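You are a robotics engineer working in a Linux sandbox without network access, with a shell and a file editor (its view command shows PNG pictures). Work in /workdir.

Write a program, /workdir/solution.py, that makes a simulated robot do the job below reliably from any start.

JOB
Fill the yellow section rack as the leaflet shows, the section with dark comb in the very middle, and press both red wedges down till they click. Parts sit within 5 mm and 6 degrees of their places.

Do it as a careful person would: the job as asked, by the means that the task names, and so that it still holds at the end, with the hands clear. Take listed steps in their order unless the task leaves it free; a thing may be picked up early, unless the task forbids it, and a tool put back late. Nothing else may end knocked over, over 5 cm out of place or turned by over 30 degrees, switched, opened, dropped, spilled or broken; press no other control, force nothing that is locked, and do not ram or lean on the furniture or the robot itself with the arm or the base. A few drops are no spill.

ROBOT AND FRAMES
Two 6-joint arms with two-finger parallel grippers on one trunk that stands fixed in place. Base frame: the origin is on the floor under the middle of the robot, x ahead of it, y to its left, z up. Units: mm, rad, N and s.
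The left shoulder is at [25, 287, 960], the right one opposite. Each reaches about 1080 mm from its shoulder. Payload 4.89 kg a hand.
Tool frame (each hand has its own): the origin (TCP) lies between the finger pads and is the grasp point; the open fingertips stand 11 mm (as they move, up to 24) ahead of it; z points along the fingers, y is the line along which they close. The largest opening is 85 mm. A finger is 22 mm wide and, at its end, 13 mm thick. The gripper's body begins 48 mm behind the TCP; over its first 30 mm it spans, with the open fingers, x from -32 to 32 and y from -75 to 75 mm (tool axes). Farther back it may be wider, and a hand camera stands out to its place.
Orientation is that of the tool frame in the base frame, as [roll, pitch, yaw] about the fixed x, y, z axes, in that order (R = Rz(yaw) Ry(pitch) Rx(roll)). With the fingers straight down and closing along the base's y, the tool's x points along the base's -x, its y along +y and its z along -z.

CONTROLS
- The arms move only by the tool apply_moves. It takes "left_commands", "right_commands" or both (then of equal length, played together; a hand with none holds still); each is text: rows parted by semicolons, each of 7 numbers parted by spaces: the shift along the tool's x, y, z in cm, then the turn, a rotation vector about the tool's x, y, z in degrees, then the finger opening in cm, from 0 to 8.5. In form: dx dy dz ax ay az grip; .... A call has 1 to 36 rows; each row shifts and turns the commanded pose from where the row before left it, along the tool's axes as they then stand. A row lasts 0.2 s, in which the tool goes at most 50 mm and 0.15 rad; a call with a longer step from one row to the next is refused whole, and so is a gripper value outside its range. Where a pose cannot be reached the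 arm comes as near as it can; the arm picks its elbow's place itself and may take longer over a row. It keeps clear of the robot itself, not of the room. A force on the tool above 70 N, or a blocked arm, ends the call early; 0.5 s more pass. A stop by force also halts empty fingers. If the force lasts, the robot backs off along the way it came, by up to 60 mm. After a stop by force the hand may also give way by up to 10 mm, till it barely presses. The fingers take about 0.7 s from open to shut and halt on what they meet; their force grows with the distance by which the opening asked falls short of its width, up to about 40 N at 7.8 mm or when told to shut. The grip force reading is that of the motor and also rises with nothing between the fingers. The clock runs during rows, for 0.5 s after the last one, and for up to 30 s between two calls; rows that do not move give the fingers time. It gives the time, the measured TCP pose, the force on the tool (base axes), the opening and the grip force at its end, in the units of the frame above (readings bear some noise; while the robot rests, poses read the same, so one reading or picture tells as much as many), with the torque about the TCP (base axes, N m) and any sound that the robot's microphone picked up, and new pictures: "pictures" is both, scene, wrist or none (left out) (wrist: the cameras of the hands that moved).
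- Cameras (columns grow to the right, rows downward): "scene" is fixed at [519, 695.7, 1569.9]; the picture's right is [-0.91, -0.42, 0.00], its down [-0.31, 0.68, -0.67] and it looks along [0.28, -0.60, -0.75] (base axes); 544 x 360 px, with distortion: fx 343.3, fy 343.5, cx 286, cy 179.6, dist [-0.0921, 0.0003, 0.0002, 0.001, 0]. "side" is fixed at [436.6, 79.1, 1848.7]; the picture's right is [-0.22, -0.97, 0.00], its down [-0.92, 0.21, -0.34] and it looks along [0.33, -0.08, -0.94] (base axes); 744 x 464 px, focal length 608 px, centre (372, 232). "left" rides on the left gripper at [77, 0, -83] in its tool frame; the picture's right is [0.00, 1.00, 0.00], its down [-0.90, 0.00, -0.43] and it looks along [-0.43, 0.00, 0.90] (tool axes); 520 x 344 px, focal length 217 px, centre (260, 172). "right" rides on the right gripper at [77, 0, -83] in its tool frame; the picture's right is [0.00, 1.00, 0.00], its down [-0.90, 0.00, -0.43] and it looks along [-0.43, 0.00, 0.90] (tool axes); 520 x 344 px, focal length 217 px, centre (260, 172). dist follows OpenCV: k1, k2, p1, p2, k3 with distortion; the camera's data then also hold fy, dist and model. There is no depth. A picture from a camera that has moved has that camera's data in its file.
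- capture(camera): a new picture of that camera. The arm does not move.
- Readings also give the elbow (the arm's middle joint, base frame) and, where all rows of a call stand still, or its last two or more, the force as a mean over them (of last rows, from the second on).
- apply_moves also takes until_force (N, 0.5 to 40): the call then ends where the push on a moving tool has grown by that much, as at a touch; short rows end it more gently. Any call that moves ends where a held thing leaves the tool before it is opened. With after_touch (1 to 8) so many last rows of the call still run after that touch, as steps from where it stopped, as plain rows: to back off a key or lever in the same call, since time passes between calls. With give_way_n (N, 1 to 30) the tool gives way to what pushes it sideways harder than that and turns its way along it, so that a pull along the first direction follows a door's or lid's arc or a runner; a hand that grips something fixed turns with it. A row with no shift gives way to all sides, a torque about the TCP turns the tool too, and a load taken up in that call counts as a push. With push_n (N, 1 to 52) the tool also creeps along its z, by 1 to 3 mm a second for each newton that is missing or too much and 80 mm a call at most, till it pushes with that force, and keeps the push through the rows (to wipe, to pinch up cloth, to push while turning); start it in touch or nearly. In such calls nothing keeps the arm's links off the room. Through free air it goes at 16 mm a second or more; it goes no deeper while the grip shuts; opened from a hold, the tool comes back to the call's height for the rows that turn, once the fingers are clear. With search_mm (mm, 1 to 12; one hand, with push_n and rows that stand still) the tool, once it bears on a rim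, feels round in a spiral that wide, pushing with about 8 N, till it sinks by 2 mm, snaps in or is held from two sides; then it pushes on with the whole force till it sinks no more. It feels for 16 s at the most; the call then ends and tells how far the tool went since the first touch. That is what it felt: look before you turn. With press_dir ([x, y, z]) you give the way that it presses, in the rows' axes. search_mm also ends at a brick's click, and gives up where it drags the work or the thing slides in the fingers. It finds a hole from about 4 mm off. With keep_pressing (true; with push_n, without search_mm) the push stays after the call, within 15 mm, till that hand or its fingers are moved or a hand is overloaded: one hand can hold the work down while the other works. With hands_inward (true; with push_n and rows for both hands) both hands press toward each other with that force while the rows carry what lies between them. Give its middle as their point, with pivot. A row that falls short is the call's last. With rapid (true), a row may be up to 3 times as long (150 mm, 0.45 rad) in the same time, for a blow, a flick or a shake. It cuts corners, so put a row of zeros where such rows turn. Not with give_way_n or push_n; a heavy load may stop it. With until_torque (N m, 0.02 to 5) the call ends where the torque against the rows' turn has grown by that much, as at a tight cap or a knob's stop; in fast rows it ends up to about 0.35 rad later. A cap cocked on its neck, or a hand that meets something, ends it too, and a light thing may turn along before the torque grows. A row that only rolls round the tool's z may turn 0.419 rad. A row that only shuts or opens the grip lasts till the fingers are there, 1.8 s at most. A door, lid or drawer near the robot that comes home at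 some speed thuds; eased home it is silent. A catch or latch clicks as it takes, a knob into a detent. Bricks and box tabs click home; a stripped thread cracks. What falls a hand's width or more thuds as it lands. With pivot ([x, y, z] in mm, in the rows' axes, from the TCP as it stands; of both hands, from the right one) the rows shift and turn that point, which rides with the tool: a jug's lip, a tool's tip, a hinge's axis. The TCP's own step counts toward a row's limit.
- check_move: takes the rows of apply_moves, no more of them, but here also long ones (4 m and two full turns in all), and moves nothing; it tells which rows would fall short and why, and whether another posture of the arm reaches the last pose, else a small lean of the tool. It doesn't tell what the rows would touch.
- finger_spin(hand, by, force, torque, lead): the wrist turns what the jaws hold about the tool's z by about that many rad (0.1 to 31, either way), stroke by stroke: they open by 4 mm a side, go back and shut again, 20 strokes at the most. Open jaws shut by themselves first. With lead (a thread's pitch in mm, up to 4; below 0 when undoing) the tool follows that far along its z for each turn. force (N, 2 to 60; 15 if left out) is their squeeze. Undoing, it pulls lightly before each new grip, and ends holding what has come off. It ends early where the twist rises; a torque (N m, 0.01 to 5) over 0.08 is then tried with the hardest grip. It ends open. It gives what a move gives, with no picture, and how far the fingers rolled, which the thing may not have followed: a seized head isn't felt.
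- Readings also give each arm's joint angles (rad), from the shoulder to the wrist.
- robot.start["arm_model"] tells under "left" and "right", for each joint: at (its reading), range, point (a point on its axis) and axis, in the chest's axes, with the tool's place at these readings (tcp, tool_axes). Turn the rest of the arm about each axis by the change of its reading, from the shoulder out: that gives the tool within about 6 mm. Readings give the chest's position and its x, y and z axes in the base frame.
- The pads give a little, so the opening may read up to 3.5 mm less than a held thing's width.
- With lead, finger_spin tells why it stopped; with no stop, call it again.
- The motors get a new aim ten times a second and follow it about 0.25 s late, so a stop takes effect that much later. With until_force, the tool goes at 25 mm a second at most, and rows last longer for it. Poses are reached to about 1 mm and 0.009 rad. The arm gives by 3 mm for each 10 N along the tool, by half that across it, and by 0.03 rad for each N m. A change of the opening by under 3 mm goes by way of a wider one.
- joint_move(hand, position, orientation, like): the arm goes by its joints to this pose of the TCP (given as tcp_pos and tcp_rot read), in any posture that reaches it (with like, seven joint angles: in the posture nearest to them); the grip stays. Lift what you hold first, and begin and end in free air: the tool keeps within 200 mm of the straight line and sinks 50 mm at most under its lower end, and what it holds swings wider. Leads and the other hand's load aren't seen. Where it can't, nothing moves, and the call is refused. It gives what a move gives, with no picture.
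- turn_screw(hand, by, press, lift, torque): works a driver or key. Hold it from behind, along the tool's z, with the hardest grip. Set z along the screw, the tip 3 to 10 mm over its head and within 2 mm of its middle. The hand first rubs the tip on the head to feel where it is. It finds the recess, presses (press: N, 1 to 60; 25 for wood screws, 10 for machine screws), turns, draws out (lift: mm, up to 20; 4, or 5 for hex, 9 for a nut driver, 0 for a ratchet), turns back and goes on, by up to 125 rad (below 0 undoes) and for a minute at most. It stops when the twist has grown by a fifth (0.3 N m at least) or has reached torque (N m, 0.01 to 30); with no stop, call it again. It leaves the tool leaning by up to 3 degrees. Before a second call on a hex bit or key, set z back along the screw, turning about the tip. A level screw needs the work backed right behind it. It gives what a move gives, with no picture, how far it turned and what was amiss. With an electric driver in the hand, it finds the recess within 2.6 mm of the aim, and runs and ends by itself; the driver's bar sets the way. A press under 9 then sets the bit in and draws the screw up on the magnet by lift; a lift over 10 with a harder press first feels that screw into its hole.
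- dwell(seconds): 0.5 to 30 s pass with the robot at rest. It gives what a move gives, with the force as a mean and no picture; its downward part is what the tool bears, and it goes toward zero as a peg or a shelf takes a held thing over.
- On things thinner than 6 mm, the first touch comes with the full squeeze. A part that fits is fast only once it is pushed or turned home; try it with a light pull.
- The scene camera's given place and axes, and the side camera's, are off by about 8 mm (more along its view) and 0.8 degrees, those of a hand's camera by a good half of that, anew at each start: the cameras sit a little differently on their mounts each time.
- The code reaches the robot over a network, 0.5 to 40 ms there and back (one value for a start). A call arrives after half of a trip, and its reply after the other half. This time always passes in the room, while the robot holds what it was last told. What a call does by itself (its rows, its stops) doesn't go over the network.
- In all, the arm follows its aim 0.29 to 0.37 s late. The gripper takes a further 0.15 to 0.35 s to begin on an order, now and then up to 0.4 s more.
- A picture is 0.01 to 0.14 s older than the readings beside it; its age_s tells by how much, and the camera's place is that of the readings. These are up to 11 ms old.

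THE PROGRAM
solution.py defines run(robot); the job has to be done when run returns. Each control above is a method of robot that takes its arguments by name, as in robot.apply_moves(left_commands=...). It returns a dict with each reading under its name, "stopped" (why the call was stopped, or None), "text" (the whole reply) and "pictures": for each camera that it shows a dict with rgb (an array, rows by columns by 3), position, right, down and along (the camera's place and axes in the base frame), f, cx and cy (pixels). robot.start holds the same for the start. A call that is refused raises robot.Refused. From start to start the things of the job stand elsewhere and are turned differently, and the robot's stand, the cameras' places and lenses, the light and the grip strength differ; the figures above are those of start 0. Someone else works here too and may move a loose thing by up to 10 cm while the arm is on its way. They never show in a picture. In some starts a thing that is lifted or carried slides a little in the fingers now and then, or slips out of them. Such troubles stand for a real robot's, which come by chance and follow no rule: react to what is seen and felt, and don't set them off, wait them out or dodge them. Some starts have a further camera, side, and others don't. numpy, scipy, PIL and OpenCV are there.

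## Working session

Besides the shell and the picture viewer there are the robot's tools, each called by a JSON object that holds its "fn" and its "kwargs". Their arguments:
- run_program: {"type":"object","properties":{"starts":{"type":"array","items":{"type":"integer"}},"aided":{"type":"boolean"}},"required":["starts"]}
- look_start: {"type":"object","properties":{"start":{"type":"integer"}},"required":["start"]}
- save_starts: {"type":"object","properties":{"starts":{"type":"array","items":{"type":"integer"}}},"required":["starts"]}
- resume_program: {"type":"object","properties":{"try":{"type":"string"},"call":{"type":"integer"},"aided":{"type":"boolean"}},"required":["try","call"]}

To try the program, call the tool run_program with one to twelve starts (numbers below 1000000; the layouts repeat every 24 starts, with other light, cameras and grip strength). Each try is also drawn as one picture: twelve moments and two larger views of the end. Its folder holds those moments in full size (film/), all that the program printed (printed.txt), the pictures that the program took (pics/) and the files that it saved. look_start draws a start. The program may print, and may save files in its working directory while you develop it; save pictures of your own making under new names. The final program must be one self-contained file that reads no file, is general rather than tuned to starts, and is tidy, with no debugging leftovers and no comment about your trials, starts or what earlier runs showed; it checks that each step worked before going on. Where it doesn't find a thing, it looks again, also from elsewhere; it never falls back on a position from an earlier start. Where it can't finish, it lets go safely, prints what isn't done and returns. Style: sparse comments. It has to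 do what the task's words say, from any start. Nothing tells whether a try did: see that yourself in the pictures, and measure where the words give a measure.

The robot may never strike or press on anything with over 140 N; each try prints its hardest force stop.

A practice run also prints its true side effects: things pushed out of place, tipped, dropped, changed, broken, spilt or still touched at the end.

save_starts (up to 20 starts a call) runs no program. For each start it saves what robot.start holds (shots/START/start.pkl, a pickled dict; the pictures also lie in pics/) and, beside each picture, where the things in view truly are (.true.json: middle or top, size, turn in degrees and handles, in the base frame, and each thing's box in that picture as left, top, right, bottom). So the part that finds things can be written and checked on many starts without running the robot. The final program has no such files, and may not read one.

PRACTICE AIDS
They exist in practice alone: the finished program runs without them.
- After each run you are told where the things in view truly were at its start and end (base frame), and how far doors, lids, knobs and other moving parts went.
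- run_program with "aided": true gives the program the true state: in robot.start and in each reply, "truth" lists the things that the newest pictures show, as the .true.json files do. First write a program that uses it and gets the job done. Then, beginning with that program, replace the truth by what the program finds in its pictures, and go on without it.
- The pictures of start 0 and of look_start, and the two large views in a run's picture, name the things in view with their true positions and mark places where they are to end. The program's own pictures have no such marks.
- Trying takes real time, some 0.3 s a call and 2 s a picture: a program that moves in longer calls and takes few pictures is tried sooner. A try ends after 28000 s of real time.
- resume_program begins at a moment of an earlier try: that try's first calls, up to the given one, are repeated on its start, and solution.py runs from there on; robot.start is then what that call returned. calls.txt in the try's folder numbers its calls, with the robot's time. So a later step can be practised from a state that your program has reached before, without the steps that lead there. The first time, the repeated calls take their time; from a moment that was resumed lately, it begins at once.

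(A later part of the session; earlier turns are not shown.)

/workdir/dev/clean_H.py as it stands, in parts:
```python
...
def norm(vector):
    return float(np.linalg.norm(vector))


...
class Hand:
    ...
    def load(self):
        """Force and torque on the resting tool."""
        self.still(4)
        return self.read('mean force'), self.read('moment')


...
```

```bash
cd /workdir; cmp solution.py dev/clean_H.py && cmp solution.py runs/033_start147/solution.py && echo same; python3 - <<'EOF'
import numpy as np,glob,json,cv2
E={136:"713 33 -89|775 143 777 35 723 141 671 140 726 32 779 -74 729 -77 673 32 677 -76|752 34 699 32 641 32|627 116 631 -54",
137:"729 18 -94|801 122 794 13 750 124 697 130 742 16 786 -96 733 -92 688 21 682 -87|768 15 715 20 658 22|652 109 639 -61",
138:"724 34 -94|796 138 790 30 743 141 693 146 737 32 782 -79 729 -75 684 38 678 -71|764 32 711 35 654 38|647 125 636 -45",
139:"725 13 -86|783 125 790 18 731 122 680 119 738 13 796 -92 744 -95 686 11 693 -98|764 14 712 12 656 7|637 92 648 -77",
140:"717 29 -92|786 135 783 26 733 136 681 138 731 28 778 -83 727 -81 679 30 675 -78|756 27 704 30 647 30|637 117 631 -53",
141:"728 27 -86|785 141 792 33 734 136 680 133 742 28 800 -77 747 -81 688 25 697 -83|767 29 714 27 658 24|638 106 651 -64",
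142:"736 15 -89|797 126 799 18 747 124 695 124 749 14 801 -92 751 -94 697 15 698 -93|774 17 723 14 666 12|651 99 654 -71",
143:"726 13 -89|788 123 791 15 737 122 683 122 740 14 795 -94 742 -96 687 13 689 -97|766 15 713 13 655 14|641 96 645 -73",
144:"708 13 -91|774 120 773 12 721 121 670 123 720 11 771 -97 720 -97 669 14 666 -96|747 10 695 13 638 16|626 99 623 -71",
145:"720 40 -88|781 151 785 43 728 148 678 148 732 40 789 -67 735 -69 681 40 683 -68|759 41 706 40 650 38|634 123 639 -47",
146:"707 18 -91|773 127 772 18 722 127 669 128 721 18 770 -90 716 -91 667 20 665 -90|746 16 693 19 636 20|625 104 622 -66",
147:"725 8 -89|788 118 789 10 736 117 684 116 738 8 791 -98 741 -101 687 8 687 -101|764 7 712 7 654 4|640 91 644 -79"}
G=[np.array([(x,y) for x in(65.2,13.1,-39.4) for y in(108.7,0,-108.7)]),np.array([(38.9,0),(-13.5,0),(-70.3,0)]),np.array([(-83.6,85),(-83.6,-85)])]
ims=[]
for k,s in E.items():
    p=[np.array(x.split(),float) for x in s.split('|')]; a=np.radians(p[0][2]+90); R=np.array([[np.cos(a),-np.sin(a)],[np.sin(a),np.cos(a)]])
    L=[(q.reshape(-1,2)-p[0][:2])@R for q in p[1:]]
    err=[round(float(np.linalg.norm(l[:,None]-g,axis=2).min(0).max()),1) for l,g in zip(L,G)]
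    P=[(f[-14:],json.load(open(f))['position']) for f in sorted(glob.glob(f'runs/033_start{k}/pics/*.json')) if '000_' not in f]
    high=[i for i,(f,q) in enumerate(P) if q[2]>1135]; res=[i for i,(f,q) in enumerate(P) if 'left' in f and q[2]>1095 and 770<q[0]<810 and i>14 and abs(q[2]-1108)<6]
    print(k,'worst miss',err,'bait',L[0][4].round(1),'pics',len(P),'looks from high up',high,'resurveys',res)
    f=cv2.imread(f'runs/033_start{k}/film.png'); c=f[680:900,200:480].copy(); cv2.putText(c,str(k),(4,14),0,.5,(255,255,255),1)
    fs=sorted(glob.glob(f'runs/033_start{k}/pics/*.png')); c=cv2.imread(fs[-1]); cv2.putText(c,str(k),(4,14),0,.5,(0,255,255),1); ims.append(cv2.resize(c,None,fx=.75,fy=.75))
cv2.imwrite('v/a.png',np.vstack([np.hstack(ims[i:i+4]) for i in (0,4,8)]))
EOF
```

```text
same
136 worst miss [1.8, 1.7, 1.1] bait [13.  -1.2] pics 77 looks from high up [] resurveys []
137 worst miss [1.7, 1.3, 0.7] bait [13.1 -1.1] pics 77 looks from high up [] resurveys []
138 worst miss [1.7, 1.4, 1.3] bait [13.1 -1.1] pics 75 looks from high up [] resurveys []
139 worst miss [2.0, 1.7, 1.3] bait [13.  -0.9] pics 74 looks from high up [] resurveys []
140 worst miss [1.5, 1.5, 0.6] bait [14.  -0.5] pics 77 looks from high up [] resurveys []
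141 worst miss [1.8, 1.9, 0.7] bait [14.  0.] pics 101 looks from high up [] resurveys [84]
142 worst miss [2.9, 1.8, 0.5] bait [13.  -1.2] pics 78 looks from high up [] resurveys []
143 worst miss [2.0, 2.3, 1.2] bait [14.   0.8] pics 99 looks from high up [] resurveys [73]
144 worst miss [2.1, 2.3, 0.5] bait [12.  -1.8] pics 98 looks from high up [58, 59] resurveys [64]
145 worst miss [2.5, 0.7, 1.1] bait [12.  -0.4] pics 100 looks from high up [16, 17] resurveys [22]
146 worst miss [2.2, 1.3, 0.5] bait [14.   0.2] pics 80 looks from high up [] resurveys []
147 worst miss [1.9, 2.9, 1.2] bait [13.  -0.2] pics 75 looks from high up [] resurveys []
```

View /workdir/v/a.png

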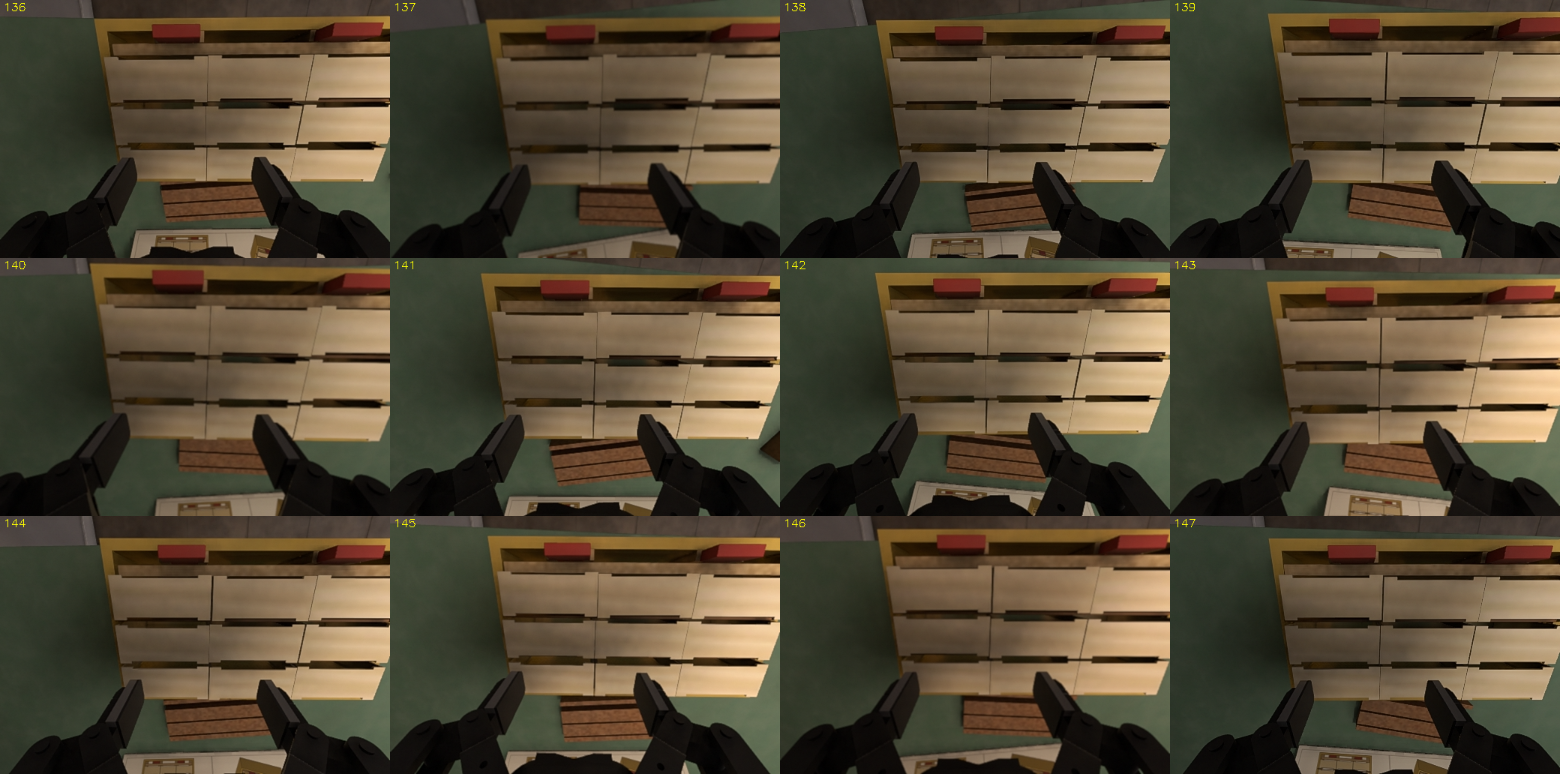

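```bash
cd /workdir; python3 - <<'EOF'
import numpy as np,glob,json,cv2
ims=[]
for k,idx in {141:(78,79,84,93),143:(67,68,73,82),144:(56,57,64,73),145:(14,15,22,31)}.items():
    fs=[f for f in sorted(glob.glob(f'runs/033_start{k}/pics/*.png')) if '000_' not in f]
    calls=[l.split() for l in open(f'runs/033_start{k}/calls.txt')]; caps=[c for c in calls if c[-1]=='capture']
    for i in idx:
        c=cv2.imread(fs[i]); cv2.putText(c,f'{k} #{i} c{caps[i][0]} t{caps[i][1]} {fs[i].split("_")[-1][:-4]}',(4,18),0,.7,(0,255,255),2); ims.append(cv2.resize(c,None,fx=.75,fy=.75))
    a,b=int(caps[idx[0]][0]),int(caps[idx[1]+1][0])
    print(k,[(c[0],c[1],c[3][0]) for c in calls[a-1:b]])
cv2.imwrite('v/a.png',np.vstack([np.hstack(ims[i:i+4]) for i in (0,4,8,12)]))
EOF
```

```text
141 [('428', '723.4', 'c'), ('429', '726.7', 'a'), ('430', '726.7', 'c'), ('431', '728.3', 'a'), ('432', '729.2', 'a'), ('433', '730.1', 'a'), ('434', '732.8', 'a'), ('435', '735.2', 'a'), ('436', '736.1', 'a'), ('437', '738.6', 'a'), ('438', '739.9', 'a'), ('439', '741.6', 'a'), ('440', '742.7', 'a'), ('441', '745.9', 'a'), ('442', '745.9', 'c')]
143 [('408', '671.4', 'c'), ('409', '673.6', 'a'), ('410', '674.7', 'a'), ('411', '675.6', 'a'), ('412', '678.6', 'a'), ('413', '681.9', 'a'), ('414', '685.3', 'a'), ('415', '686.9', 'a'), ('416', '688.4', 'a'), ('417', '688.4', 'c'), ('418', '689.7', 'a'), ('419', '690.8', 'a'), ('420', '693.3', 'a'), ('421', '693.3', 'c')]
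144 [('348', '549.9', 'c'), ('349', '554.9', 'a'), ('350', '558.4', 'a'), ('351', '558.4', 'c'), ('352', '559.7', 'a'), ('353', '560.6', 'a'), ('354', '561.4', 'a'), ('355', '564.2', 'a'), ('356', '565.7', 'a'), ('357', '566.5', 'a'), ('358', '568.4', 'a'), ('359', '570.6', 'a'), ('360', '572.8', 'a'), ('361', '574.1', 'a'), ('362', '575.1', 'a'), ('363', '576.1', 'a'), ('364', '580.0', 'a'), ('365', '582.6', 'a'), ('366', '582.7', 'c')]
145 [('32', '75.1', 'c'), ('33', '76.4', 'a'), ('34', '79.2', 'a'), ('35', '80.0', 'a'), ('36', '82.0', 'a'), ('37', '82.9', 'a'), ('38', '84.7', 'a'), ('39', '86.7', 'a'), ('40', '89.3', 'a'), ('41', '89.3', 'c'), ('42', '90.5', 'a'), ('43', '91.3', 'a'), ('44', '94.4', 'a'), ('45', '95.6', 'a'), ('46', '96.6', 'a'), ('47', '97.7', 'a'), ('48', '101.9', 'a'), ('49', '101.9', 'c')]
```

View /workdir/v/a.png

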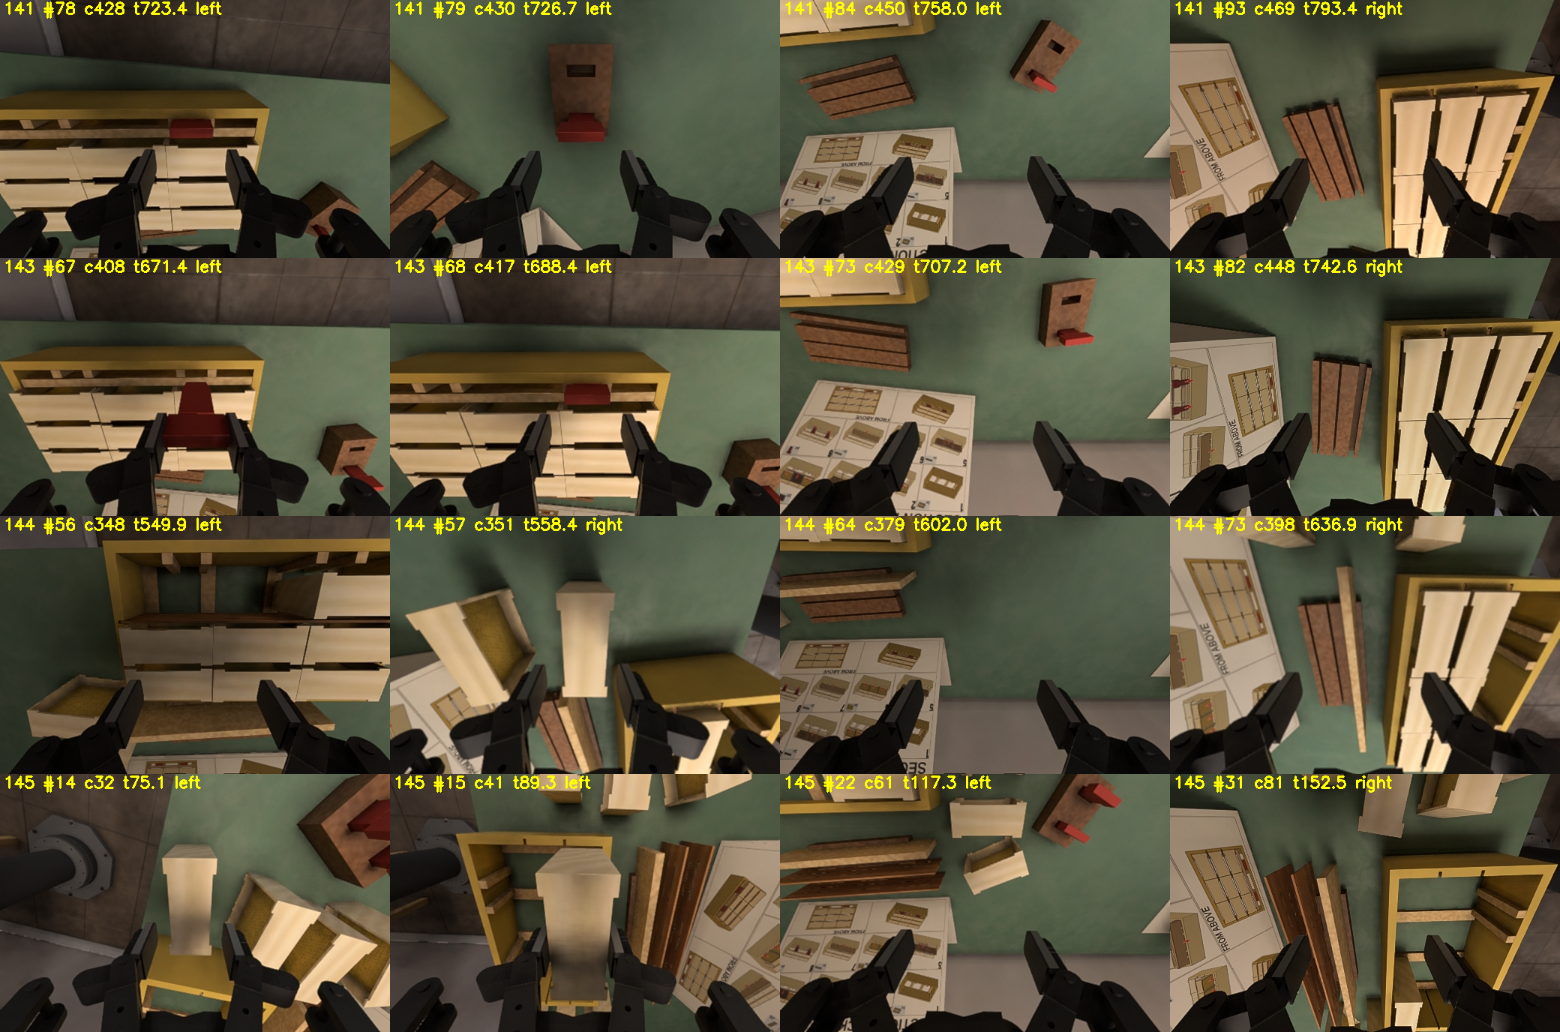

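```bash
cd /workdir && cmp solution.py dev/clean_H.py && echo same && wc -l solution.py && python3 -m py_compile solution.py && echo compiles && grep -nE "open\(|imwrite|pickle|truth|np\.save|np\.load|DEBUG|json" solution.py; grep -n "#" solution.py | head -80; grep -n "print(" solution.py; ls; ls -d runs/* 2>/dev/null | tail -5
```

```text
same
1606 solution.py
compiles
24:# ---------------------------------------------------------------- geometry
89:# ---------------------------------------------------------------- shapes
90:# Each shape has its origin in the middle of its top, x across it and y along it.
183:# How far a fit may move a thing: along and about its own x, y, z, in mm and degrees.
208:# ---------------------------------------------------------------- vision
389:# ---------------------------------------------------------------- hands
539:# ---------------------------------------------------------------- the leaflet
540:# Places are given in the rack's frame: x toward its far wall, z up from its rim.
568:# ---------------------------------------------------------------- what is where
616:    # ------------------------------------------------------------ getting about
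668:    # ------------------------------------------------------------ things on the table
873:    # ------------------------------------------------------------ things in the rack
941:# ---------------------------------------------------------------- the job
958:    # ------------------------------------------------------------ picking up
1088:    # ------------------------------------------------------------ things that have fallen over
1208:    # ------------------------------------------------------------ moving what is held
1320:    # ------------------------------------------------------------ sections
1355:    # ------------------------------------------------------------ boards and wedges
1454:    # ------------------------------------------------------------ putting things right
1589:                print(f'The {hand.name} hand: {trouble}.')
1597:        print('Not done: ' + '; '.join(undone) + '.' if undone else 'The rack is filled and both wedges have clicked.')
1605:        print(f'Stopped: {reason}.')
__pycache__
build.sh
dev
ov.py
pics
runs
shots
solution.py
src
src_B
src_C
src_D
src_E
src_F
src_G
src_H
start0
v
runs/033_start143
runs/033_start144
runs/033_start145
runs/033_start146
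runs/033_start147
```

```bash
cd /workdir && sed -n 1,24p solution.py && sed -n 1545,1606p solution.py && for s in 136 137 138 139 140 141 142 143 144 145 146 147; do echo "$s: $(cat runs/033_start$s/printed.txt | tr '\n' '|')"; done; ls runs/033_start141
```

```text
"""Fill the section rack: three rows of sections, two separators, the follower board, two wedges."""
import itertools

import cv2
import numpy as np
from scipy.spatial.transform import Rotation

TABLE = 740.0
UP = np.array([0.0, 0.0, 1.0])


class Trouble(Exception):
    """A step did not go as planned."""


class Slipped(Trouble):
    """The thing has left the fingers."""


class GivenUp(Exception):
    """The job cannot be finished."""


# ---------------------------------------------------------------- geometry
        self.survey()
        troubles, shaken, checked = 0, False, False
        while True:
            try:
                if shaken:
                    self.recover()
                    shaken = False
                slot = next((s for s in self.slots if self.remedy(s)), None)
                plans = [plan for t in self.loose if t.shape is FLAT_SECTION
                         for plan in (*self.standing_plans(t), *self.nearing_plans(t))]
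                if plans and slot and self.surveys < 15:
                    _, rescue, *details = min(plans, key=lambda plan: plan[0])
                    rescue(*details)
                    self.resurvey()
                elif slot:
                    self.serve(slot)
                elif checked:
                    return
                else:
                    self.check_rack()
                checked = not slot
            except (Trouble, self.robot.Refused) as trouble:
                troubles, shaken = troubles + 1, True
                if troubles > 14:
                    raise GivenUp(str(trouble)) from trouble

    def put_back(self, hand):
        """Sets a held thing down where it came from."""
        home = hand.held.home
        self.lift(hand)
        self.ferry(hand, shifted(home, (RACK.top + SECTION_TOP + 14 - TABLE) * UP))
        hand.move(shifted(home, 30 * UP) @ inv(hand.hold), step=10, until_force=5)
        hand.move(shifted(home, -3 * UP) @ inv(hand.hold), step=2, until_force=3)
        self.let_go(hand)

    def withdraw(self, hand):
        """Sets down what the hand still holds and moves it aside."""
        for _ in range(3):
            try:
                if hand.held:
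                    self.put_back(hand)
                self.park(hand)
                return
            except (Trouble, self.robot.Refused) as trouble:
                print(f'The {hand.name} hand: {trouble}.')
                if isinstance(trouble, Slipped):
                    hand.held = None

    def finish(self):
        for hand in self.hands:
            self.withdraw(hand)
        undone = [f'{slot.name} {self.fault(slot)}' for slot in self.slots if self.fault(slot)]
        print('Not done: ' + '; '.join(undone) + '.' if undone else 'The rack is filled and both wedges have clicked.')


def run(robot):
    job = Job(robot)
    try:
        job.work()
    except Exception as reason:
        print(f'Stopped: {reason}.')
    job.finish()
136: The rack is filled and both wedges have clicked.|
137: The rack is filled and both wedges have clicked.|
138: The rack is filled and both wedges have clicked.|
139: The rack is filled and both wedges have clicked.|
140: The rack is filled and both wedges have clicked.|
141: The rack is filled and both wedges have clicked.|
142: The rack is filled and both wedges have clicked.|
143: The rack is filled and both wedges have clicked.|
144: The rack is filled and both wedges have clicked.|
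145: The rack is filled and both wedges have clicked.|
146: The rack is filled and both wedges have clicked.|
147: The rack is filled and both wedges have clicked.|
calls.txt
film
film.png
pics
printed.txt
solution.py
```

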